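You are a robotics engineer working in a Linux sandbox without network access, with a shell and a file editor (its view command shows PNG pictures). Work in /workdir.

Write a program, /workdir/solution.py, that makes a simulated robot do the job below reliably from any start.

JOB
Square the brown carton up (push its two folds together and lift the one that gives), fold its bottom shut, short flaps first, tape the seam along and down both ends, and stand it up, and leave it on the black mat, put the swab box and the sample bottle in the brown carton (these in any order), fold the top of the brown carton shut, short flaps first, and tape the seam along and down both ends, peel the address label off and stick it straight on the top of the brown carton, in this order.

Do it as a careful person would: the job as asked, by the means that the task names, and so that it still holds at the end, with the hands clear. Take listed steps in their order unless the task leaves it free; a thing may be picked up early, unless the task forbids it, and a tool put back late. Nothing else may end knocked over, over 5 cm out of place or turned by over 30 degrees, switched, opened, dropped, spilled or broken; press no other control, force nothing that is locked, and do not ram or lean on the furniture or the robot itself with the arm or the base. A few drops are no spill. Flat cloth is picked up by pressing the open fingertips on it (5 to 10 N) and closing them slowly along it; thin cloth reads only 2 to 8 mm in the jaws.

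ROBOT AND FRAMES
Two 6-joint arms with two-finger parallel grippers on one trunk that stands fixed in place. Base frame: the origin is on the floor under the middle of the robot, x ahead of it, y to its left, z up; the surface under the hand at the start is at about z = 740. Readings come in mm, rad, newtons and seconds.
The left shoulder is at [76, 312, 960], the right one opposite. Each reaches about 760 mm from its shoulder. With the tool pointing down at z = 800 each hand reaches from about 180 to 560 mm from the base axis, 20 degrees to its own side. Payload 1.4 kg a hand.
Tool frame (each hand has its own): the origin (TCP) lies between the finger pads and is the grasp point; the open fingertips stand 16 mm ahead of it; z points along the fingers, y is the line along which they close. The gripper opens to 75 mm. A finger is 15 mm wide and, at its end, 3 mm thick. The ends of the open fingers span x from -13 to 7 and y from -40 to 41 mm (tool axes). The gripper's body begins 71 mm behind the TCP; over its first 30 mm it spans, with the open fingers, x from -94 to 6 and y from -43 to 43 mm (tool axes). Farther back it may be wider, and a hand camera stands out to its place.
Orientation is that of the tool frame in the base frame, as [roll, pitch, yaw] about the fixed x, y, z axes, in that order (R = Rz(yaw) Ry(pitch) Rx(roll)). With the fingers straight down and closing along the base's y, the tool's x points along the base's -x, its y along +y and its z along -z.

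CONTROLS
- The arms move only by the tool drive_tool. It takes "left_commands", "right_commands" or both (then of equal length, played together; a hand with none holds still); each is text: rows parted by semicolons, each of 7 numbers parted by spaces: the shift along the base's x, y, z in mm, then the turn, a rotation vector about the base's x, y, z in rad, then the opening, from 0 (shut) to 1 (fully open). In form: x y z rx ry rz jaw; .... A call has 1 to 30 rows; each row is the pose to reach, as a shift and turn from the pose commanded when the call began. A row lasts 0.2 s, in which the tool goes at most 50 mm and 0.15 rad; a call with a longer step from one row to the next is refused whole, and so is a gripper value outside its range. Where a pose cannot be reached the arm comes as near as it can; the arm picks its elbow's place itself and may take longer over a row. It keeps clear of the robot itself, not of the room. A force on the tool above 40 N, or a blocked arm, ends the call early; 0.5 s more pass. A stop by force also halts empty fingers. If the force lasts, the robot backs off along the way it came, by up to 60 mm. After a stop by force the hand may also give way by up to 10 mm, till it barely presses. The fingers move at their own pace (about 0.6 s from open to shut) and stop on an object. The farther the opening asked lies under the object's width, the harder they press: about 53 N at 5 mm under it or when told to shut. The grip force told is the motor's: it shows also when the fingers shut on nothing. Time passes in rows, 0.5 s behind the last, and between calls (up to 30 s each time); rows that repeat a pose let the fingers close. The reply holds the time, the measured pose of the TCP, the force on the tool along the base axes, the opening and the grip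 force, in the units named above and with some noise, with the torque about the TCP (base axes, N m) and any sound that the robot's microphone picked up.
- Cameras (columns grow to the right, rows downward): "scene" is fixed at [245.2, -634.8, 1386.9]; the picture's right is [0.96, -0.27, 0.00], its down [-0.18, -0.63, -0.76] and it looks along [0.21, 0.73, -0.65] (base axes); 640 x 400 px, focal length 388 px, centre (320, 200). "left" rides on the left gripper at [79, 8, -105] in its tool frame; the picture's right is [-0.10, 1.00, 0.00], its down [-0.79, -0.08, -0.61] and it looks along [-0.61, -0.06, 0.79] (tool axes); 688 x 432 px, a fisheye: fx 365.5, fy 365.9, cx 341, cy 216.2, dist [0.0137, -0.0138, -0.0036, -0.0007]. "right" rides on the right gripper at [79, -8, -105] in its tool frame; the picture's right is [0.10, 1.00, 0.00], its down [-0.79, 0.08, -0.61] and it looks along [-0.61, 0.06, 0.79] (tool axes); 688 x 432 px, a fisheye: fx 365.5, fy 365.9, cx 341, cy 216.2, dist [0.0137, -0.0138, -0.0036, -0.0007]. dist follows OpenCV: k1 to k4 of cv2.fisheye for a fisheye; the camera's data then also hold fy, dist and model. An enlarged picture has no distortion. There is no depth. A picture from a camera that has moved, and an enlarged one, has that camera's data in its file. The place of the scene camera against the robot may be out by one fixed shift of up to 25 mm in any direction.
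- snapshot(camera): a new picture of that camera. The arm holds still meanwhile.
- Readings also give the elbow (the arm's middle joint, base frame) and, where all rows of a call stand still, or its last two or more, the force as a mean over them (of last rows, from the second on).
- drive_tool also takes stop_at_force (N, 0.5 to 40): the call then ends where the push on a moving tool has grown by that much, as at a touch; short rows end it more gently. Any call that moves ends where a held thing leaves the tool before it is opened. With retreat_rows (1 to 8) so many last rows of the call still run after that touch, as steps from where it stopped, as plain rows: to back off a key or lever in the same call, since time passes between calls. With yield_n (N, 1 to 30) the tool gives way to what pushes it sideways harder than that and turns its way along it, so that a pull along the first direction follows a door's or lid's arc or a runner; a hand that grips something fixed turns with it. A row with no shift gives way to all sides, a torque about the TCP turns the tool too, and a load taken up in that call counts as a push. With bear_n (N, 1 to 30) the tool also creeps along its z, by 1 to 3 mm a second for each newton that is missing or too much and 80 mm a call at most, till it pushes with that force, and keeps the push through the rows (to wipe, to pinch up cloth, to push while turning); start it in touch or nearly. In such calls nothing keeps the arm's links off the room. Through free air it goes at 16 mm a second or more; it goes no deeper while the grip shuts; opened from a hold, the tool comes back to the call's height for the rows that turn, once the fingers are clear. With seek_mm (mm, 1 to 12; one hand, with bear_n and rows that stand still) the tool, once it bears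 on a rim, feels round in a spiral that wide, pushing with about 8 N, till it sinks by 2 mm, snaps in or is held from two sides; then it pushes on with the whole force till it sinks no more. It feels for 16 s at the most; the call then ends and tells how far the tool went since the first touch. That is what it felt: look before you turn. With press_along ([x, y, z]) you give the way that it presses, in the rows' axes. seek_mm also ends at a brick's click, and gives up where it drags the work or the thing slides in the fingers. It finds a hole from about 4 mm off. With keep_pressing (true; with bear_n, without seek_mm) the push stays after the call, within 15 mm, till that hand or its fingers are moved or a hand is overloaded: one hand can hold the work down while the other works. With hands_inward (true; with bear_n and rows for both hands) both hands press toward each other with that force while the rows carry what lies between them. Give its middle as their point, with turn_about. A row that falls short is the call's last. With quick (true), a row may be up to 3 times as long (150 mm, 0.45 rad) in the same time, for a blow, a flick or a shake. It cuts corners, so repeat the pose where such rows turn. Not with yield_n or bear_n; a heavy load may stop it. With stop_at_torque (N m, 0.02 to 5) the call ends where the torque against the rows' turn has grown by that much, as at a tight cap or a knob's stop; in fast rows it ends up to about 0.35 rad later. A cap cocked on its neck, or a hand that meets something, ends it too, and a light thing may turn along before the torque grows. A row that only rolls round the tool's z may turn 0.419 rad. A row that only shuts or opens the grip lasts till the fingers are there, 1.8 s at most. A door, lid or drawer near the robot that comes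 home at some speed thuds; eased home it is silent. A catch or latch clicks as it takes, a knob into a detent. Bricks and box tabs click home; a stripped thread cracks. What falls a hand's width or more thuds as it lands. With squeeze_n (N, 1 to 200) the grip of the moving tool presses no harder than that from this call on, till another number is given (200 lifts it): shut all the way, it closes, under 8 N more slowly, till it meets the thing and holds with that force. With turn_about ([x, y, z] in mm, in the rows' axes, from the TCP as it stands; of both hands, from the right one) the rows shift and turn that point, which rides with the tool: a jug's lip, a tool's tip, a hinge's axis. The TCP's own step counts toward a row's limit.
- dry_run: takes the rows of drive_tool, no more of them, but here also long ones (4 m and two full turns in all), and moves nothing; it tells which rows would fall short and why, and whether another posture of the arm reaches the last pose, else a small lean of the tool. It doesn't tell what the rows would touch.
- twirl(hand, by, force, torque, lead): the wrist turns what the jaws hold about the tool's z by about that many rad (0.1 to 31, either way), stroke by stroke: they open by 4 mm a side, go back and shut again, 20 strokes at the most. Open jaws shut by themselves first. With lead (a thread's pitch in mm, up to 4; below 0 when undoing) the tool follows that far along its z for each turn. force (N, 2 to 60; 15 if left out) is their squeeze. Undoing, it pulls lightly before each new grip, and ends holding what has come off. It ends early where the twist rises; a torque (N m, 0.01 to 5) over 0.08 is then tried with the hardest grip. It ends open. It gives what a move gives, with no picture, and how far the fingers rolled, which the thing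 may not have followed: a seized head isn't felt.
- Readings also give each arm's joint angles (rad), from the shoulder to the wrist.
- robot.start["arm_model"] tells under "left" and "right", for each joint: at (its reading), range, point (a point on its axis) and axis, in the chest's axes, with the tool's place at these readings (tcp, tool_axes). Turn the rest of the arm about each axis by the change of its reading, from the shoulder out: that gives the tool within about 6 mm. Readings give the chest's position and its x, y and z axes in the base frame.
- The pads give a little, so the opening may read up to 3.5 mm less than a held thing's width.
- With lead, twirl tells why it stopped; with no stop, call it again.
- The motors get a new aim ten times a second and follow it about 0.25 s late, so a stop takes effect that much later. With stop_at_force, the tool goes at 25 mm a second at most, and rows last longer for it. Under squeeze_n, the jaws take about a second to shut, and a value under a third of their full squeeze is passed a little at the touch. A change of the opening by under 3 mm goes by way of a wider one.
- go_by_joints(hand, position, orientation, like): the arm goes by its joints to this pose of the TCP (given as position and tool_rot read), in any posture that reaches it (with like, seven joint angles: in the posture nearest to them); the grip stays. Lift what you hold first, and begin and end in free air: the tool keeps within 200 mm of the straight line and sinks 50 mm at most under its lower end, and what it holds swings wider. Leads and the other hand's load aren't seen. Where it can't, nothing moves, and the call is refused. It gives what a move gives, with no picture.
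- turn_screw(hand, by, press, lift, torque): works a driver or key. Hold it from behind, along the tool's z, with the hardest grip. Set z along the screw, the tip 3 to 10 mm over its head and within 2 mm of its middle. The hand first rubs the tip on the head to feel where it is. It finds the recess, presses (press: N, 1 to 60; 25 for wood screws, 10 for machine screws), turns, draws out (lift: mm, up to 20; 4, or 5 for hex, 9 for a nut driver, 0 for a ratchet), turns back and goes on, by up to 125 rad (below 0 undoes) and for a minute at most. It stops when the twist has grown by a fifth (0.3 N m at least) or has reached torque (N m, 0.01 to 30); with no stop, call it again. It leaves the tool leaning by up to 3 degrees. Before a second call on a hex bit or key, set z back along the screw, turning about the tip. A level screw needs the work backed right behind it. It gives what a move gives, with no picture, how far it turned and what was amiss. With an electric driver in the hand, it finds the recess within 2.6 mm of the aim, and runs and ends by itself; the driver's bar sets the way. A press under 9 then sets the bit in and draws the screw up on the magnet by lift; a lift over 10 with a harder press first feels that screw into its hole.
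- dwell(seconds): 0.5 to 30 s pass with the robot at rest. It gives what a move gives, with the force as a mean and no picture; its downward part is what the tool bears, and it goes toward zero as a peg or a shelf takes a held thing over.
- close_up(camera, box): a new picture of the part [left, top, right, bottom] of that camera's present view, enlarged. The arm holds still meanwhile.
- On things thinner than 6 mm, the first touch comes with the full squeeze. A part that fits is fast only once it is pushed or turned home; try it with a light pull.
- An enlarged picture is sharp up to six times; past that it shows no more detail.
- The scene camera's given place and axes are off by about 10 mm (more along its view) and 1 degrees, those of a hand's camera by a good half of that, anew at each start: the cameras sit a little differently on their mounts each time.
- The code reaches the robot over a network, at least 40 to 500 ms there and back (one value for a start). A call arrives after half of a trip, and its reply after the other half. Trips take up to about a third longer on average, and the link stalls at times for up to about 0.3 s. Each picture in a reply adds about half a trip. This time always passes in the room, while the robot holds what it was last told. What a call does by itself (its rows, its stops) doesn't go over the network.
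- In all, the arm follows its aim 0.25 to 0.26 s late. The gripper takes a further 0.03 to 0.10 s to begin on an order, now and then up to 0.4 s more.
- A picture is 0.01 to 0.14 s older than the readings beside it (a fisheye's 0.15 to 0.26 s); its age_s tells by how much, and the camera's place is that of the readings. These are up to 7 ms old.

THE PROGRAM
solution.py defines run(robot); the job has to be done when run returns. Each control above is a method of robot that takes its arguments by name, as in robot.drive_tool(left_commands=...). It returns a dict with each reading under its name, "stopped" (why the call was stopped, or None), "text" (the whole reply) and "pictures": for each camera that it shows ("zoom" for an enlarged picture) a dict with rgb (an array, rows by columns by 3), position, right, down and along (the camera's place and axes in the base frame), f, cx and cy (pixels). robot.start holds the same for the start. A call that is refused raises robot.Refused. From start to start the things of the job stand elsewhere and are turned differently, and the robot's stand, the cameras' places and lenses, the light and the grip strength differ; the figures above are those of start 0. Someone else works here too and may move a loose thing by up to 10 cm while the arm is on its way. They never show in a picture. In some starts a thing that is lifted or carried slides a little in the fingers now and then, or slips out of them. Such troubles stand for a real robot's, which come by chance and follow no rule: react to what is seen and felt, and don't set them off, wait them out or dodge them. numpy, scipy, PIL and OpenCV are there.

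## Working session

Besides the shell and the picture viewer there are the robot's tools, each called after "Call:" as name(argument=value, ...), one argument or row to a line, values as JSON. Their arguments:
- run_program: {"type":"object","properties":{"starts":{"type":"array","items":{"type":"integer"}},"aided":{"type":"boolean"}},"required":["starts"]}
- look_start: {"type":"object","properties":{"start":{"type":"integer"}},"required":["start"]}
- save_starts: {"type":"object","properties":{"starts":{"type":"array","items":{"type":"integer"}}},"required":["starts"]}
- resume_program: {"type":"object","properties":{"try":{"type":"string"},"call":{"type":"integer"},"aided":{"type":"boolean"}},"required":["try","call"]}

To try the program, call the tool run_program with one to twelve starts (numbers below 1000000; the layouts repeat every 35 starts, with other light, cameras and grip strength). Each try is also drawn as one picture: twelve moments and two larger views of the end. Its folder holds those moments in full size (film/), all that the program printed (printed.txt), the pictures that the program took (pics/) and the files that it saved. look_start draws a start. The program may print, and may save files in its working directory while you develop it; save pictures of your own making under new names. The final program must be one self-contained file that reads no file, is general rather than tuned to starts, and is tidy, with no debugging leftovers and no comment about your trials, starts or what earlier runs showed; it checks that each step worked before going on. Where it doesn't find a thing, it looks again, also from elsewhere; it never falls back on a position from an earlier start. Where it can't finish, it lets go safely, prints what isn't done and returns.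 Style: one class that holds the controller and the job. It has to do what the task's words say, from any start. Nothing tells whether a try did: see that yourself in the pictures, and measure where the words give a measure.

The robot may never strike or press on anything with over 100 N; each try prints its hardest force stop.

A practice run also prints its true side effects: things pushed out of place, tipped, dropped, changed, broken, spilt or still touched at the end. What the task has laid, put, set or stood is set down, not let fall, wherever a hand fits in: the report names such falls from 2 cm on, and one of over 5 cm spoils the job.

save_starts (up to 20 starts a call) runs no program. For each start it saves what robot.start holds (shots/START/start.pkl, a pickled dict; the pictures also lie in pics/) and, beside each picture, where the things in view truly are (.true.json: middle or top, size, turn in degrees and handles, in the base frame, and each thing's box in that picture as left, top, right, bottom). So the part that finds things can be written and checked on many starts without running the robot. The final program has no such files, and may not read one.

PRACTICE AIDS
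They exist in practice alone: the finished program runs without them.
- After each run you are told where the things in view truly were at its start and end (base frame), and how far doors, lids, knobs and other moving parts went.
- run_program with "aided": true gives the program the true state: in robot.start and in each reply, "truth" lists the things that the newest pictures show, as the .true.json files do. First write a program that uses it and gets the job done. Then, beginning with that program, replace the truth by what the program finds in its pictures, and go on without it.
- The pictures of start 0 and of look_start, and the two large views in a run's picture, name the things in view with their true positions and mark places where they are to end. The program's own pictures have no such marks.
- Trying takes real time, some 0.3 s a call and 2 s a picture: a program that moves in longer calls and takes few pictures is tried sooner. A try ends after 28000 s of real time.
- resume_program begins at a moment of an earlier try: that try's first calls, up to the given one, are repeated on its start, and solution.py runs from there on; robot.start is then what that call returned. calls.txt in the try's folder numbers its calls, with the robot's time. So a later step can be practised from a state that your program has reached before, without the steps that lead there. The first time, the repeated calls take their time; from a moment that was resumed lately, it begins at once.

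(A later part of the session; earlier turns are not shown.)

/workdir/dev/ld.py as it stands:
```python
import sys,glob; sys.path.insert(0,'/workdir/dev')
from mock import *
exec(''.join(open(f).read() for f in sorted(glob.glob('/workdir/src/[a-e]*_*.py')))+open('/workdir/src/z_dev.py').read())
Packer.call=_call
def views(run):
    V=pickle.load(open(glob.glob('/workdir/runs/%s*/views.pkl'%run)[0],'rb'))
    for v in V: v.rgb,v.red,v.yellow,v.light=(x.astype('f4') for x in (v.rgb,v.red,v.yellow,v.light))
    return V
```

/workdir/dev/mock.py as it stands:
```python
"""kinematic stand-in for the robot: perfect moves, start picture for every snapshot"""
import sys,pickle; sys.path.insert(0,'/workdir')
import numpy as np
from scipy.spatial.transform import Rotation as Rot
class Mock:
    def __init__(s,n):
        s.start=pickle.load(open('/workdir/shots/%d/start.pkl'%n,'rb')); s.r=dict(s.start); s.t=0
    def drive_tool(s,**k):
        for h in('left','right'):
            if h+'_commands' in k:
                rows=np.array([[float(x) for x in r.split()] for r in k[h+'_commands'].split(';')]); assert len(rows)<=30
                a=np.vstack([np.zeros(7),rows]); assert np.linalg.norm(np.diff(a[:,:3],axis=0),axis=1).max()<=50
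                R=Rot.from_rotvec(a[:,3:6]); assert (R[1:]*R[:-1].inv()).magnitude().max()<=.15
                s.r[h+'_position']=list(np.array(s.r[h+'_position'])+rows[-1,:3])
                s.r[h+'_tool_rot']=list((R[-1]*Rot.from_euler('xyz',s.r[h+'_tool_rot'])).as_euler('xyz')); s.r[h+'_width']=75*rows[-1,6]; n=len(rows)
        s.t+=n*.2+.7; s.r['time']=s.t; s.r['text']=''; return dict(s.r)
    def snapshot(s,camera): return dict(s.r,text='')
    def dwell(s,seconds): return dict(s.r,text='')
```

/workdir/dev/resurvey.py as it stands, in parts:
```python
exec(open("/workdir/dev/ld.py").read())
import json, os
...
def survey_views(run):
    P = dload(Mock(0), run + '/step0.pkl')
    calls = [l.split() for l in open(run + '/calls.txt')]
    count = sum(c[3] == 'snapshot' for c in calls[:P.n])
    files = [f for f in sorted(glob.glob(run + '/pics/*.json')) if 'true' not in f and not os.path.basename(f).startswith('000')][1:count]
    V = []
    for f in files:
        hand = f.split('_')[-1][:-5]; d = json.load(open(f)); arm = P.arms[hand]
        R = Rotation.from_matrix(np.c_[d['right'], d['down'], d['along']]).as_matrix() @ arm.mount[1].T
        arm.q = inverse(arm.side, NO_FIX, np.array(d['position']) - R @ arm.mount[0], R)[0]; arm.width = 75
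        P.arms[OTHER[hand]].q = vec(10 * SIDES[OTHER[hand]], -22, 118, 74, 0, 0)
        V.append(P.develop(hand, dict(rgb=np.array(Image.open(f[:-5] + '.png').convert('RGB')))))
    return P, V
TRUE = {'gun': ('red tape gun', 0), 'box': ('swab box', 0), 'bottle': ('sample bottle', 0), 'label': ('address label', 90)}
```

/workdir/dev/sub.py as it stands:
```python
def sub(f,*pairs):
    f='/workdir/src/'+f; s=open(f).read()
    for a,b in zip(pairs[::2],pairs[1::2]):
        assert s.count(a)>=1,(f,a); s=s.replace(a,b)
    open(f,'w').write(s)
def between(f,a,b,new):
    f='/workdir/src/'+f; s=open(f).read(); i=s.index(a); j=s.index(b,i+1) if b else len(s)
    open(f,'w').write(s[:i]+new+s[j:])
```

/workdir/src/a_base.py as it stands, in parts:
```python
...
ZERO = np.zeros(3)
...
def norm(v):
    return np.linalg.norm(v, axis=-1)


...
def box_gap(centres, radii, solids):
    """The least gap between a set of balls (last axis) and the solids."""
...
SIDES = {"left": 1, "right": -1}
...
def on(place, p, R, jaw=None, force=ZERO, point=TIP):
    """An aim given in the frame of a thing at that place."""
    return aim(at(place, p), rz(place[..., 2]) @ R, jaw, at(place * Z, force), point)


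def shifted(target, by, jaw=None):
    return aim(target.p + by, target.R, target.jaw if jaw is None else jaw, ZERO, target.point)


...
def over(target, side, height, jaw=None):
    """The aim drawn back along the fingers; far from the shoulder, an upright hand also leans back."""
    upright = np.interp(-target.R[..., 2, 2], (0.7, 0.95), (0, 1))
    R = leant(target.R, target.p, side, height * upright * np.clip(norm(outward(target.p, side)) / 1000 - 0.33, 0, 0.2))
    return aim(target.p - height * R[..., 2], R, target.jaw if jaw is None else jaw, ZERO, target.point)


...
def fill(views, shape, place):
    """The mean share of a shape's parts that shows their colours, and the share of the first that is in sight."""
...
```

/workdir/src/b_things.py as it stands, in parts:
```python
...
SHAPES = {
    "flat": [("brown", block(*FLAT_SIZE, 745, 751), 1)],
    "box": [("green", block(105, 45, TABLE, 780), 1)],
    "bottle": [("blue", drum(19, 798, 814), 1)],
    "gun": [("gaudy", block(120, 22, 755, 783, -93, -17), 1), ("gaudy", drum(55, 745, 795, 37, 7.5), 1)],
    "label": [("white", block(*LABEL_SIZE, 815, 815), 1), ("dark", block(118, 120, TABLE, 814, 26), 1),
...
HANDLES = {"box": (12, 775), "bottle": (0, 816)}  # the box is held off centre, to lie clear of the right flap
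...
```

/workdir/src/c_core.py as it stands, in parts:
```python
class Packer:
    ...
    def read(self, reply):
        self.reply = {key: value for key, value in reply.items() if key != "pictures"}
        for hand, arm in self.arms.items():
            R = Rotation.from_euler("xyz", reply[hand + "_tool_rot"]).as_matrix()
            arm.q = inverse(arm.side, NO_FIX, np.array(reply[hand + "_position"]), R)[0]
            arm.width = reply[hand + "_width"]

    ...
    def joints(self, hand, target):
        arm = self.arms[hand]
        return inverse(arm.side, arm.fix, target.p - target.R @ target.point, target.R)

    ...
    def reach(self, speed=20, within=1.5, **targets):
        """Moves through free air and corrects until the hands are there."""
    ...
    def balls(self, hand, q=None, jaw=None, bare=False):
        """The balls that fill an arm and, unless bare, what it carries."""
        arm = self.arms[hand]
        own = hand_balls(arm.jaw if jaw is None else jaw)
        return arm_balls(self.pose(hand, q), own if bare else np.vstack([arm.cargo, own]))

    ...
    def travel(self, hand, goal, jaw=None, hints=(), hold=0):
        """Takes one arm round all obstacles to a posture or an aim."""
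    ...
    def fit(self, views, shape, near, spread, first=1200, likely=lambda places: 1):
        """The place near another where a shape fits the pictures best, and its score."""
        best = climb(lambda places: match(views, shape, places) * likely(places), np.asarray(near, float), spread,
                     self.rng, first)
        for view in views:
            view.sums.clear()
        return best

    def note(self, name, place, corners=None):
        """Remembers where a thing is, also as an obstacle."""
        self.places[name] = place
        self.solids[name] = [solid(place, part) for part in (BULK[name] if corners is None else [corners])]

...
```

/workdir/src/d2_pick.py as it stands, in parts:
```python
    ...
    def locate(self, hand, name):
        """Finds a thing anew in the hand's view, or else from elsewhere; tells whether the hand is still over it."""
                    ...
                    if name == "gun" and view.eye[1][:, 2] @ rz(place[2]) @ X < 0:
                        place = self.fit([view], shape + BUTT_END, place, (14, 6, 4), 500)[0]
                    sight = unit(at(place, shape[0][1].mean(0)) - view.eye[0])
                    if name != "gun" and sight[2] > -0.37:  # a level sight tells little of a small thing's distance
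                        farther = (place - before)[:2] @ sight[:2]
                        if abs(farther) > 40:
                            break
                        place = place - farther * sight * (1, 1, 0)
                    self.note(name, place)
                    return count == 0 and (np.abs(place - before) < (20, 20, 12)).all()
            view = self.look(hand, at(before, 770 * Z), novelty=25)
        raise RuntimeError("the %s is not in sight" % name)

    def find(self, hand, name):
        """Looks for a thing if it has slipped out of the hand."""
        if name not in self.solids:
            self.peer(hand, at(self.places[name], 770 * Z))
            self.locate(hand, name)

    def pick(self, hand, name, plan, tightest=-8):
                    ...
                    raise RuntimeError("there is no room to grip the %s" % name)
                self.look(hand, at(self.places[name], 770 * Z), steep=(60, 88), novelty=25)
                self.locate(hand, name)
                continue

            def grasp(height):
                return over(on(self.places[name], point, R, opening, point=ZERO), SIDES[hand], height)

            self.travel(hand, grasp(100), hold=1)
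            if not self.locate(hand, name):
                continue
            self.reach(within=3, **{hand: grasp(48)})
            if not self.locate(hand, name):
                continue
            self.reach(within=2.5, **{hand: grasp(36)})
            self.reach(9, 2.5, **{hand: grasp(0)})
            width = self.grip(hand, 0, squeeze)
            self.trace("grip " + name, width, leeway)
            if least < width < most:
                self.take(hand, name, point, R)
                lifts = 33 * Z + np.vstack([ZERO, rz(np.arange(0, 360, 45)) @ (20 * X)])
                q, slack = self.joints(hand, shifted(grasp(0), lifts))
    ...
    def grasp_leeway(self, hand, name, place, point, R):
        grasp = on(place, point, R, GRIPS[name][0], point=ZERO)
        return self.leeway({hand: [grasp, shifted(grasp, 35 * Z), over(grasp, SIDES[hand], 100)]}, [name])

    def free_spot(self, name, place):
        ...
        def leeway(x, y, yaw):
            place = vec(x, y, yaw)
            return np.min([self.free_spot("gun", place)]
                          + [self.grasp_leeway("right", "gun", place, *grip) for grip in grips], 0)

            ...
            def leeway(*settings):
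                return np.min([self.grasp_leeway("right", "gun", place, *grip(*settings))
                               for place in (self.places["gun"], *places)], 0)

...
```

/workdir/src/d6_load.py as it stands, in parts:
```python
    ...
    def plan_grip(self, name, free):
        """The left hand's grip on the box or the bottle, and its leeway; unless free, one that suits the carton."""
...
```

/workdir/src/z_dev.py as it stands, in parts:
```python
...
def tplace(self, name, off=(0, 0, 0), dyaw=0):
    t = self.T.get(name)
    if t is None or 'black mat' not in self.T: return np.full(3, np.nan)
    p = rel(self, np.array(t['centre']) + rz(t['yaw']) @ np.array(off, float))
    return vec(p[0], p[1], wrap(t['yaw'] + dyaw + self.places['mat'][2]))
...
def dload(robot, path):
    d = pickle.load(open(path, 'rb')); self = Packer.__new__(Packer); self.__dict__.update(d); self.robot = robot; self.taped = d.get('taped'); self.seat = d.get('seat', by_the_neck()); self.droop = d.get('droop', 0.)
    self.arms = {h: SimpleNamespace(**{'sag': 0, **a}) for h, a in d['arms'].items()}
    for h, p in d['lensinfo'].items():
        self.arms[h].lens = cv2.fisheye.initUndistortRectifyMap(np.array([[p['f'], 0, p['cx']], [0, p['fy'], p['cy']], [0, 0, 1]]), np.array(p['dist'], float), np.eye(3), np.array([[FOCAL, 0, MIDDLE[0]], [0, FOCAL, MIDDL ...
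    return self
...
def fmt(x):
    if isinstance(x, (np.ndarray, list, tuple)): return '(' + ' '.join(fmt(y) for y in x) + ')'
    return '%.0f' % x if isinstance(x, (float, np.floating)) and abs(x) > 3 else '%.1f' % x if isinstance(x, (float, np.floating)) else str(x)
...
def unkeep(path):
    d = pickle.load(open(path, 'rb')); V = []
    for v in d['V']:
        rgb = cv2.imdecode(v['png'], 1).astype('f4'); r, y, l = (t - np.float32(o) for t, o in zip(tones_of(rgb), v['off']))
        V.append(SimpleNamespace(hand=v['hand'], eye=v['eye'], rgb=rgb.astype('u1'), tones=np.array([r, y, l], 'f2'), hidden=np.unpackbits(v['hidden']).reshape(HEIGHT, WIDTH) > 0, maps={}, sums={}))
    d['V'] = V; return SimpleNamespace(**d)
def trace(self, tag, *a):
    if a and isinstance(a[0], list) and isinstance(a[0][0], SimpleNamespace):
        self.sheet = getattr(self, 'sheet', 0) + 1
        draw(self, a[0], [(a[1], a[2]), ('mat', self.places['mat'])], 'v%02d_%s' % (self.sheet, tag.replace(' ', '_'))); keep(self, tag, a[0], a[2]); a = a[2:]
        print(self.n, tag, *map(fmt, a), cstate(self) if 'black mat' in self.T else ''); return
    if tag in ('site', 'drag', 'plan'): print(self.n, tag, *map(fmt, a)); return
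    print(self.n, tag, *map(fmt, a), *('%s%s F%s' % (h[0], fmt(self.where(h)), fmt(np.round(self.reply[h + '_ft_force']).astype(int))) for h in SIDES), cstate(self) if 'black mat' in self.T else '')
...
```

View /workdir/view/a.png

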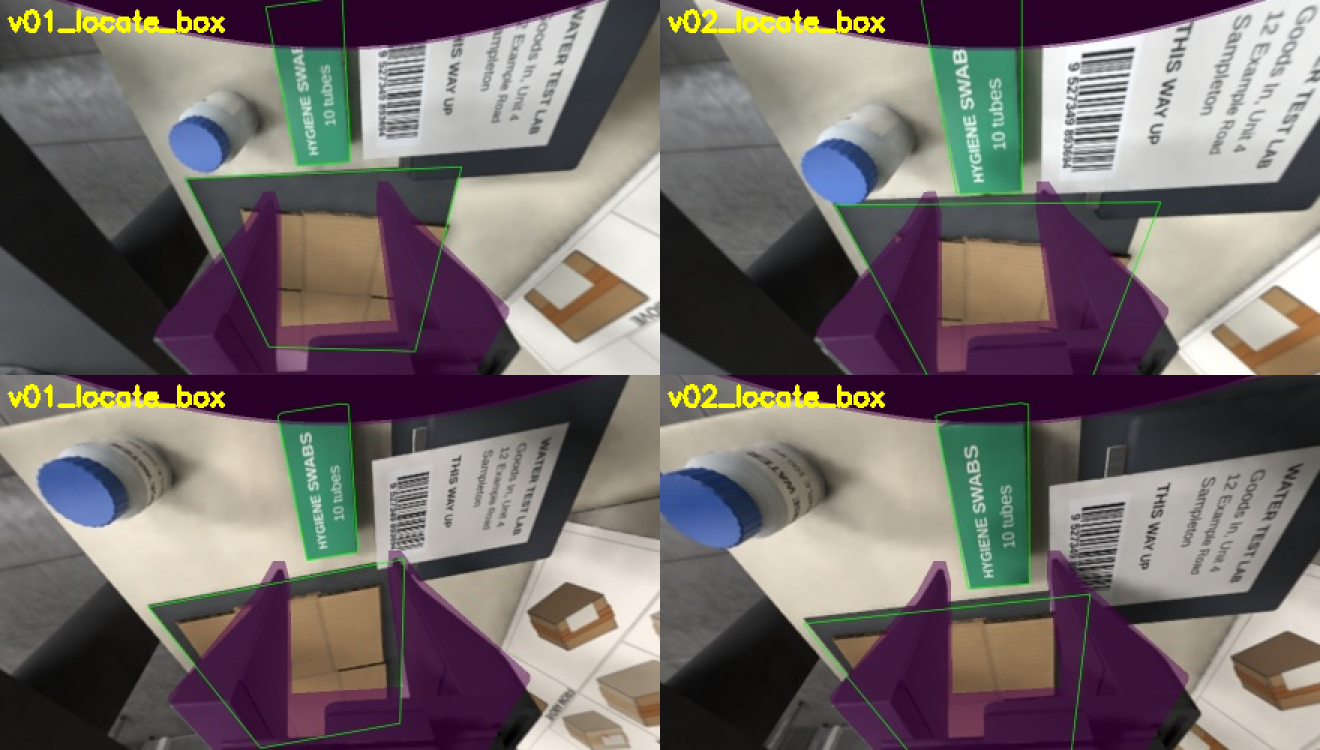

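```bash
cd /workdir; cat > /tmp/t4.py <<'E'
exec(open("/workdir/dev/ld.py").read())
import os
for run in sorted(glob.glob('runs/10[1369]_*'))[int(sys.argv[1])::2]:
    if not os.path.exists(run+'/step0.pkl'): continue
    P=dload(Mock(0),run+'/step0.pkl')
    for f in sorted(glob.glob(run+'/k*_locate_bo*.pkl'))[:8]:
        d=unkeep(f); view=d.V[0]; name='swab box' if 'box' in f else 'sample bottle'
        if name not in d.T or 'address label' not in d.T: continue
        tl=d.T['address label'][1]; tb=d.T[name][1]
        if norm((tl-tb)[:2])>140: continue
        place=P.fit([view],SHAPES['label'],P.places['label'],(14,14,4),400)[0]
        right,seen=fill([view],SHAPES['label'][:2],place)
        eb=(d.place-tb)[:2]
        print(f[5:].replace('locate_','').replace('.pkl',''),'dist %.0f'%norm((tl-tb)[:2]),'r %.2f s %.2f'%(right,seen),'old',fmt((P.places['label']-tl)[:2]-eb),'new',fmt((place-tl)[:2]-eb),'dyaw %.1f'%(place[2]-P.places['label'][2]))
E
(python3 /tmp/t4.py 0 > /tmp/o0 2>&1 & python3 /tmp/t4.py 1 > /tmp/o1 2>&1; wait); cat /tmp/o0 /tmp/o1 | sort | cut -c1-200 | head -120
```

```text
101_start101/k01_box dist 108 r 0.91 s 1.02 old (-6 -6) new (1.9 -1.9) dyaw 0.8
101_start101/k02_box dist 108 r 0.90 s 1.01 old (-6 -6) new (-1.1 -2.7) dyaw 0.8
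101_start102/k01_bottle dist 109 r 0.86 s 1.02 old (-11 6) new (-7 3) dyaw -1.3
101_start102/k02_bottle dist 109 r 0.89 s 0.69 old (-13 5) new (-9 5) dyaw 0.5
101_start104/k01_box dist 125 r 0.84 s 0.44 old (2.0 0.6) new (-0.8 1.0) dyaw -0.6
101_start104/k02_box dist 125 r 0.76 s 0.21 old (2.2 1.2) new (12 1.7) dyaw -1.1
101_start75/k01_box dist 89 r 0.87 s 0.23 old (-1.1 -1.6) new (-4 -2.2) dyaw 1.0
101_start75/k02_box dist 89 r 0.88 s 0.23 old (-0.7 -1.2) new (-4 -2.8) dyaw 0.9
101_start75/k21_box dist 108 r 0.84 s 0.38 old (-1.4 2.2) new (0.2 0.4) dyaw 0.4
101_start75/k22_box dist 108 r 0.83 s 0.35 old (-1.0 1.5) new (-0.6 0.3) dyaw 1.0
101_start91/k01_box dist 118 r 0.89 s 0.91 old (-2.7 0.2) new (-0.3 2.3) dyaw 1.3
101_start91/k02_box dist 118 r 0.79 s 0.85 old (-1.6 -1.0) new (3 5) dyaw 4.5
101_start94/k01_box dist 89 r 0.92 s 0.78 old (7 -1.7) new (0.7 -1.7) dyaw 1.0
101_start94/k02_box dist 89 r 0.85 s 0.73 old (10 -8) new (-10 1.0) dyaw -0.2
101_start94/k03_box dist 89 r 0.90 s 1.01 old (5 -3) new (0.9 0.6) dyaw 1.6
101_start94/k04_box dist 89 r 0.89 s 0.97 old (5 -3.0) new (0.4 -0.8) dyaw 1.2
101_start94/k24_box dist 119 r 0.91 s 0.12 old (9 -6) new (-2.2 0.6) dyaw -0.3
101_start94/k25_box dist 119 r 0.84 s 0.11 old (9 -6) new (-10 -0.0) dyaw -2.2
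101_start96/k24_box dist 110 r 0.91 s 0.49 old (-3 -0.7) new (-1.5 -0.0) dyaw 1.7
101_start96/k25_box dist 110 r 0.90 s 0.51 old (-3 -0.2) new (-1.8 0.8) dyaw 0.9
103_start105/k01_box dist 126 r 0.88 s 0.62 old (4 -0.8) new (-0.1 1.8) dyaw 1.1
103_start105/k02_box dist 126 r 0.84 s 0.49 old (4 -1.1) new (0.1 2.3) dyaw 3.4
103_start106/k17_box dist 125 r 0.89 s 0.98 old (0.4 0.6) new (-0.1 1.1) dyaw -0.3
103_start106/k18_box dist 125 r 0.89 s 0.81 old (1.6 1.1) new (-1.6 0.3) dyaw -0.8
103_start113/k01_box dist 88 r 0.90 s 1.00 old (7 -5) new (-0.5 -1.7) dyaw 0.3
103_start113/k02_box dist 88 r 0.82 s 0.94 old (8 -10) new (-6 -3.0) dyaw 0.6
103_start113/k03_box dist 88 r 0.89 s 1.01 old (5 -4) new (0.5 -1.5) dyaw 0.4
103_start113/k04_box dist 88 r 0.87 s 0.98 old (6 -4) new (1.1 -2.2) dyaw 0.1
103_start114/k21_box dist 112 r 0.74 s 0.21 old (7 -2.9) new (-10 -0.5) dyaw 1.6
103_start114/k22_box dist 112 r 0.80 s 0.16 old (7 -2.4) new (-4 -0.6) dyaw 1.5
103_start115/k01_box dist 114 r 0.90 s 0.94 old (-3 -1.9) new (3 -0.9) dyaw -0.0
103_start115/k02_box dist 114 r 0.89 s 0.78 old (-2.6 -3) new (4 -1.3) dyaw -3.4
103_start136/k01_box dist 108 r 0.91 s 1.01 old (0.6 -5) new (-0.1 -1.6) dyaw 0.8
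103_start136/k02_box dist 108 r 0.88 s 0.99 old (0.7 -5) new (-0.5 -2.4) dyaw -0.2
103_start136/k22_box dist 135 r 0.90 s 1.01 old (5 -0.5) new (2.2 -0.6) dyaw -0.1
103_start136/k23_box dist 135 r 0.86 s 0.79 old (5 -0.4) new (0.8 -1.3) dyaw 0.0
103_start137/k01_bottle dist 109 r 0.89 s 1.02 old (-8 3) new (-7 4) dyaw -1.3
103_start137/k02_bottle dist 109 r 0.90 s 0.80 old (-8 3.0) new (-8 3) dyaw 0.2
106_start116/k01_box dist 114 r 0.89 s 1.01 old (4 3) new (0.0 -1.2) dyaw -0.4
106_start116/k02_box dist 114 r 0.87 s 1.00 old (5 2.0) new (0.5 -0.1) dyaw 0.1
106_start116/k19_box dist 119 r 0.83 s 0.21 old (5 4) new (-4 -0.9) dyaw 1.2
106_start116/k20_box dist 119 r 0.83 s 0.34 old (5 3) new (-8 0.5) dyaw 1.8
106_start118/k18_box dist 133 r 0.81 s 0.46 old (3 1.8) new (6 -2.1) dyaw -0.5
106_start118/k19_box dist 133 r 0.69 s 0.21 old (4 2.6) new (10 -1.8) dyaw -0.7
106_start118/k24_bottle dist 94 r 0.92 s 1.02 old (33 78) new (28 77) dyaw 0.4
106_start118/k25_bottle dist 94 r 0.92 s 1.02 old (0.3 1.5) new (-4 0.3) dyaw 0.4
106_start118/k26_bottle dist 94 r 0.87 s 0.90 old (-0.6 -0.3) new (-2.6 -1.0) dyaw 0.7
106_start118/k27_bottle dist 94 r 0.87 s 0.77 old (0.3 -0.4) new (-0.6 -1.1) dyaw 0.3
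106_start119/k01_box dist 109 r 0.93 s 1.03 old (-2.3 -5) new (-1.2 -0.6) dyaw -0.1
106_start119/k02_box dist 109 r 0.84 s 1.02 old (-2.0 -5) new (-3 -0.9) dyaw -0.1
106_start120/k01_box dist 132 r 0.91 s 0.42 old (-2.6 -1.5) new (11 1.8) dyaw 3.0
106_start120/k02_box dist 132 r 0.79 s 0.29 old (-3 -1.3) new (10 2.2) dyaw 5.4
106_start124/k01_box dist 89 r 0.85 s 0.47 old (0.1 -0.1) new (0.8 0.1) dyaw -0.3
106_start124/k02_box dist 89 r 0.83 s 0.52 old (0.7 -1.0) new (0.5 0.7) dyaw 0.8
106_start125/k22_bottle dist 123 r 0.85 s 0.52 old (-3 -0.2) new (-2.3 0.3) dyaw -0.7
106_start125/k23_bottle dist 123 r 0.88 s 0.31 old (-3 1.1) new (4 -1.8) dyaw -0.7
106_start128/k01_box dist 98 r 0.88 s 0.86 old (-0.3 0.7) new (0.5 1.5) dyaw -0.2
106_start128/k02_box dist 98 r 0.88 s 0.75 old (0.1 0.6) new (0.7 0.9) dyaw -0.1
106_start128/k19_box dist 136 r 0.87 s 1.02 old (-1.3 -3) new (1.4 0.5) dyaw 0.3
106_start128/k20_box dist 136 r 0.81 s 0.79 old (-1.3 -3) new (0.3 -0.4) dyaw -0.5
106_start132/k01_box dist 95 r 0.86 s 1.01 old (1.0 0.5) new (-0.6 -1.3) dyaw -0.3
106_start132/k02_box dist 95 r 0.87 s 1.01 old (0.0 -0.1) new (-1.2 -0.2) dyaw 0.2
106_start132/k19_box dist 130 r 0.87 s 0.58 old (4 1.5) new (2.4 1.2) dyaw -0.3
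106_start132/k20_box dist 130 r 0.82 s 0.38 old (3 0.4) new (1.1 2.1) dyaw 0.5
106_start134/k01_box dist 112 r 0.88 s 0.99 old (2.1 3) new (-1.1 0.0) dyaw -1.6
106_start134/k02_box dist 112 r 0.87 s 0.86 old (2.5 3) new (-0.1 -0.5) dyaw -1.4
106_start134/k22_box dist 133 r 0.89 s 1.00 old (4 2.0) new (0.5 -0.7) dyaw -0.5
106_start134/k23_box dist 133 r 0.87 s 0.93 old (4 0.5) new (1.0 -0.4) dyaw -0.6
106_start138/k18_box dist 139 r 0.87 s 0.87 old (0.3 1.8) new (5 0.5) dyaw -0.7
106_start138/k19_box dist 139 r 0.75 s 0.61 old (0.8 1.3) new (4 -0.3) dyaw -0.9
109_start161/k01_box dist 118 r 0.85 s 0.74 old (-2.1 0.6) new (-0.4 0.6) dyaw -0.4
109_start161/k02_box dist 118 r 0.79 s 0.69 old (-1.3 0.1) new (1.4 1.9) dyaw -0.4
109_start164/k01_box dist 89 r 0.91 s 1.00 old (-0.0 -5) new (1.0 -0.2) dyaw -0.2
109_start164/k02_box dist 89 r 0.91 s 0.97 old (0.1 -5) new (0.5 -0.5) dyaw 0.1
109_start164/k21_box dist 122 r 0.88 s 0.13 old (5 -6) new (-2.5 1.0) dyaw -1.3
109_start164/k22_box dist 122 r 0.82 s 0.14 old (5 -6) new (-11 0.9) dyaw -4.9
109_start166/k24_box dist 110 r 0.88 s 0.42 old (-3 2.4) new (-2.3 -1.7) dyaw 3.2
109_start166/k25_box dist 110 r 0.83 s 0.43 old (-3 2.6) new (-13 0.8) dyaw 2.2
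109_start168/k22_bottle dist 113 r 0.86 s 0.98 old (-0.4 5) new (-1.1 0.4) dyaw -0.1
109_start168/k23_bottle dist 113 r 0.77 s 0.86 old (0.4 2.7) new (-1.0 0.7) dyaw -0.1
109_start170/k01_box dist 104 r 0.89 s 1.01 old (-1.3 0.0) new (-0.0 -0.7) dyaw -0.4
109_start170/k02_box dist 104 r 0.89 s 1.00 old (-0.5 0.2) new (-0.3 0.4) dyaw -0.7
109_start170/k21_box dist 134 r 0.90 s 1.01 old (1.6 2.4) new (-0.7 -1.2) dyaw -1.0
109_start170/k22_box dist 134 r 0.89 s 0.99 old (1.6 2.2) new (0.1 0.2) dyaw -0.6
109_start171/k01_box dist 108 r 0.14 s 0.16 old (-246 -68) new (-219 -51) dyaw -2.2
109_start171/k02_box dist 108 r 0.00 s 0.00 old (-243 -66) new (-263 -86) dyaw 4.0
109_start171/k03_box dist 108 r 0.17 s 0.20 old (-247 -66) new (-223 -47) dyaw -1.6
109_start171/k04_box dist 108 r 0.26 s 0.04 old (-244 -68) new (-218 -50) dyaw 1.6
109_start171/k05_box dist 108 r 0.12 s 0.18 old (-247 -66) new (-221 -50) dyaw 2.6
109_start171/k06_box dist 107 r 0.21 s 0.04 old (-244 -68) new (-219 -49) dyaw 1.3
109_start171/k07_box dist 108 r 0.16 s 0.22 old (-247 -66) new (-220 -46) dyaw 2.7
109_start171/k08_box dist 108 r 0.23 s 0.04 old (-244 -67) new (-221 -44) dyaw 1.1
109_start172/k01_bottle dist 109 r 0.88 s 1.02 old (-10 2.7) new (-7 4) dyaw -1.2
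109_start172/k02_bottle dist 109 r 0.91 s 0.70 old (-11 2.3) new (-8 4) dyaw 0.3
109_start174/k01_box dist 125 r 0.83 s 0.33 old (0.7 0.2) new (0.4 0.4) dyaw -0.3
109_start174/k02_box dist 125 r 0.74 s 0.18 old (0.7 1.2) new (13 0.1) dyaw -0.4
109_start174/k21_box dist 81 r 0.90 s 0.84 old (21 -44) new (20 -41) dyaw 0.2
109_start174/k22_box dist 81 r 0.90 s 0.84 old (2.3 -1.9) new (1.3 0.3) dyaw 0.2
109_start174/k23_box dist 81 r 0.88 s 0.76 old (1.2 -2.2) new (0.0 -0.7) dyaw 0.7
109_start174/k24_box dist 81 r 0.93 s 1.02 old (2.5 -6) new (1.1 -1.6) dyaw 1.4
109_start174/k25_box dist 81 r 0.76 s 0.58 old (1.4 -1.3) new (-1.1 -5) dyaw -7.1
```

```bash
cd /workdir; python3 - <<'E'
exec(open('/workdir/dev/sub.py').read())
sub('d2_pick.py','''                    self.note(name, place)
                    return count == 0''','''                    self.note(name, place)
                    if name in HANDLES and norm((place - self.places["label"])[:2]) < 140:
                        self.refit("label", view)
                    return count == 0''','''    def find(self, hand, name):
''','''    def refit(self, name, view):
        """Corrects the place of a neighbour that happens to show well in a picture."""
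        place = self.fit([view], SHAPES[name], self.places[name], (14, 14, 4), 400)[0]
        right, seen = fill([view], SHAPES[name][:2], place)
        self.trace("plan", "refit", place - self.places[name], right, seen)
        if right > 0.86 and seen > 0.72:
            self.note(name, place)

    def find(self, hand, name):
''','''            self.travel(hand, grasp(100), hold=1)
            if not self.locate(hand, name):
                continue
            self.reach(within=3''','''            self.travel(hand, grasp(100), hold=1)
            if not self.locate(hand, name):
                continue
            if count < 2 and self.grasp_leeway(hand, name, self.places[name], point, R) < min(leeway - 2, 3):
                continue
            self.reach(within=3''')
E
cat > /tmp/t5.py <<'E'
exec(open("/workdir/dev/ld.py").read())
for run in ('101_start94','103_start113','109_start171','109_start164','101_start75','106_start124','106_start132','106_start128'):
    P=dload(Mock(0),'runs/%s/step0.pkl'%run)
    P.note('label',tplace(P,'address label',dyaw=90)); P.note('box',tplace(P,'swab box')); P.note('bottle',tplace(P,'sample bottle'))
    print(run,fmt(P.places['box']),fmt(P.places['label']))
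    for k in range(3):
        (point,R),l=P.plan_grip('box',True)
        o=[]
        for h in range(0,70,7):
            g=shifted(on(P.places['box'],point,R,0.8,point=ZERO),ZERO); g=over(g,1,h)
            q=P.joints('left',g)[0]; c,r=P.balls('left',q,0.8)
            o.append([box_gap(c,r,P.solids[n]) for n in ('label','rack','bottle')])
        print('    label',fmt(np.array(o)[:,0]),'rack %.0f bottle %.0f'%tuple(np.min(o,0)[1:]))
E
python3 /tmp/t5.py
```

```text
101_start94 (397 325 91) (486 331 1.9)
24 plan box True (0.0 1.5 16 9) -1.2
    label (-1.2 -0.9 0.9 4 3 5 6 9 14 20) rack 24 bottle 2
24 plan box True (180 0.0 -16 31) -0.7
    label (-0.7 0.4 1.9 5 4 6 7 9 14 20) rack 73 bottle -1
24 plan box True (0.0 1.3 16 8) -1.2
    label (-1.2 -0.8 0.9 4 3 5 7 9 14 20) rack 24 bottle 1
103_start113 (492 296 89) (579 286 1.3)
23 plan box True (180 0.0 -16 18) -2.3
    label (-2.3 -1.3 0.8 3 3 6 8 11 17 24) rack 11 bottle 54
23 plan box True (180 0.0 -16 16) -2.3
    label (-2.3 -1.4 0.7 3 3 6 7 11 17 24) rack 10 bottle 53
23 plan box True (180 0.0 5 16) -4
    label (-4 -9 -1.8 -6 -2.2 -1.9 -4 -2.2 -0.4 7) rack -5 bottle 78
109_start171 (410 346 -89) (509 304 9)
23 plan box True (180 32 1.6 31) 8
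    label (8 7 9 9 10 9 9 12 10 11) rack 8 bottle 103
23 plan box True (180 25 13 18) 8
    label (8 7 10 10 10 12 12 14 15 17) rack 8 bottle 90
23 plan box True (180 26 14 19) 8
    label (8 8 10 10 11 13 12 14 15 17) rack 8 bottle 89
109_start164 (396 324 91) (485 331 2.1)
24 plan box True (180 0.0 -16 31) -0.7
    label (-0.7 0.4 1.9 5 4 6 7 9 14 20) rack 72 bottle -1
24 plan box True (0.0 2.4 16 8) -1.2
    label (-1.2 -1.0 0.9 4 3 5 6 9 14 19) rack 25 bottle 1
24 plan box True (0.0 1.6 16 8) -1.2
    label (-1.2 -0.9 0.9 4 3 5 6 9 14 20) rack 24 bottle 1
101_start75 (490 226 73) (579 232 -2.6)
23 plan box True (180 0.0 5 38) 12
    label (12 11 12 11 11 11 12 13 13 16) rack 34 bottle 25
23 plan box True (180 0.0 -2.6 38) 11
    label (11 12 11 11 13 13 14 15 17 21) rack 28 bottle 19
23 plan box True (180 0.0 5 38) 12
    label (12 11 12 11 11 11 12 13 13 16) rack 34 bottle 25
106_start124 (550 174 87) (637 187 -6)
23 plan box True (180 0.0 -10 38) 12
    label (12 12 11 12 11 12 12 14 18 24) rack 42 bottle 33
23 plan box True (180 0.0 -10 38) 12
    label (12 12 11 12 11 12 12 14 18 24) rack 42 bottle 33
23 plan box True (180 0.0 -10 38) 12
    label (12 12 11 12 11 12 12 14 18 24) rack 42 bottle 33
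106_start132 (464 239 -100) (558 223 -11)
23 plan box True (0.0 1.6 -16 10) 2.4
    label (4 5 8 9 10 13 15 18 23 28) rack 27 bottle 30
23 plan box True (0.0 1.6 -16 9) 2.4
    label (4 5 8 9 10 13 15 18 23 28) rack 27 bottle 30
23 plan box True (0.0 1.6 -16 7) 2.4
    label (4 5 8 9 10 13 15 18 23 28) rack 27 bottle 29
106_start128 (478 222 102) (575 236 0.0)
23 plan box True (180 9 -16 -32) 9
    label (9 10 13 16 18 21 24 27 32 37) rack 50 bottle 58
23 plan box True (0.0 11 14 27) 8
    label (8 11 12 15 15 17 19 21 25 30) rack 8 bottle 60
23 plan box True (0.0 13 14 30) 9
    label (9 12 13 15 16 18 19 21 25 30) rack 9 bottle 59
```

```bash
cd /workdir; python3 - <<'E'
exec(open('/workdir/dev/sub.py').read())
sub('d2_pick.py','''        return self.leeway({hand: [grasp, shifted(grasp, 35 * Z), over(grasp, SIDES[hand], 100)]}, [name])
''','''        way = [grasp, shifted(grasp, 35 * Z)] + [over(grasp, SIDES[hand], height) for height in (8, 100)]
        return self.leeway({hand: way}, [name])
''')
E
python3 /tmp/t5.py | cut -c1-110; cat res; cat build
```

```text
101_start94 (397 325 91) (486 331 1.9)
24 plan box True (180 0.0 -16 31) -0.6
    label (-0.6 0.4 1.9 5 4 6 7 9 14 20) rack 74 bottle -1
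24 plan box True (180 0.0 -16 31) -0.6
    label (-0.6 0.4 2.0 5 4 6 7 9 14 20) rack 74 bottle -1
24 plan box True (180 0.0 -16 31) -0.7
    label (-0.7 0.4 1.9 5 4 6 7 9 14 20) rack 73 bottle -1
103_start113 (492 296 89) (579 286 1.3)
23 plan box True (180 0.0 -16 18) -2.3
    label (-2.3 -1.3 0.8 3 3 6 8 11 17 24) rack 11 bottle 54
23 plan box True (180 0.0 -16 16) -2.3
    label (-2.3 -1.4 0.7 3 3 6 7 11 17 24) rack 10 bottle 53
23 plan box True (180 0.0 -16 18) -2.3
    label (-2.3 -1.4 0.7 3 3 6 8 11 17 24) rack 11 bottle 54
109_start171 (410 346 -89) (509 304 9)
23 plan box True (180 31 2.0 30) 7
    label (7 7 10 9 10 9 9 11 10 12) rack 8 bottle 103
23 plan box True (180 31 1.5 30) 7
    label (7 7 10 8 10 9 9 11 9 11) rack 8 bottle 103
23 plan box True (180 25 12 19) 7
    label (7 7 9 10 10 12 12 13 14 16) rack 7 bottle 91
109_start164 (396 324 91) (485 331 2.1)
24 plan box True (180 0.0 -16 31) -0.6
    label (-0.6 0.4 1.9 5 4 6 7 9 14 20) rack 72 bottle -1
24 plan box True (180 0.0 -16 31) -0.6
    label (-0.6 0.4 1.9 5 4 6 7 9 14 20) rack 72 bottle -1
24 plan box True (180 0.0 -16 31) -0.6
    label (-0.6 0.4 1.9 5 4 6 7 9 14 20) rack 72 bottle -1
101_start75 (490 226 73) (579 232 -2.6)
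23 plan box True (180 0.0 1.8 38) 11
    label (11 11 11 11 12 12 12 13 14 18) rack 31 bottle 23
23 plan box True (180 0.0 1.2 38) 11
    label (11 11 11 11 12 12 12 13 15 18) rack 31 bottle 23
23 plan box True (180 0.0 2.9 38) 11
    label (11 11 11 11 12 12 12 13 14 17) rack 33 bottle 24
106_start124 (550 174 87) (637 187 -6)
23 plan box True (180 0.0 -10 38) 12
    label (12 12 11 12 11 12 12 14 18 23) rack 42 bottle 34
23 plan box True (180 0.0 -10 38) 12
    label (12 12 11 12 11 12 12 14 18 23) rack 42 bottle 34
23 plan box True (180 0.0 -10 38) 12
    label (12 12 11 12 11 12 12 14 18 23) rack 42 bottle 34
106_start132 (464 239 -100) (558 223 -11)
23 plan box True (0.0 1.6 -16 10) 2.4
    label (4 5 8 9 10 13 15 18 23 28) rack 27 bottle 30
23 plan box True (0.0 1.6 -16 9) 2.4
    label (4 5 8 9 10 13 15 18 23 28) rack 27 bottle 30
23 plan box True (0.0 1.6 -16 7) 2.4
    label (4 5 8 9 10 13 15 18 23 28) rack 27 bottle 29
106_start128 (478 222 102) (575 236 0.0)
23 plan box True (180 9 -16 -32) 9
    label (9 10 13 16 18 21 24 27 32 37) rack 50 bottle 58
23 plan box True (0.0 11 14 27) 8
    label (8 11 12 15 15 17 19 21 25 30) rack 8 bottle 60
23 plan box True (0.0 13 14 30) 9
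    label (9 12 13 15 16 18 19 21 25 30) rack 9 bottle 59
#!/bin/bash
# res RUN FIRST [LAST]: dev build that resumes from the checkpoint before step FIRST of that run ("-" = from the start)
cd /workdir
if [ "$1" = - ]; then P=None; F=0; else D=$(ls -d runs/$1* | head -1); P="'/workdir/$D/step$(($2-1)).pkl'"; F=$2; python3 -c "
import pickle; print('${D##*/}','call',pickle.load(open($P,'rb'))['n'])"; fi
sed -e "1s|.*|RESUME, FIRST, LAST = $P, $F, ${3:-99}|" -e "s|PREP|${PREP:-pass}|" src/hook.py > /tmp/hook.py; ./build /tmp/hook.py
#!/bin/bash
# build [hook.py] : dev build with the hook file appended; "final" builds the clean program
cd /workdir
if [ "$1" = final ]; then python3 dev/strip.py; else cat src/[a-e]*_*.py src/z_dev.py ${1:-src/hook.py} > solution.py; fi
python3 -c "import ast;ast.parse(open('solution.py').read())" && wc -l solution.py
```

```bash
cd /workdir; ./res - 0 1
```

```text
2515 solution.py
```

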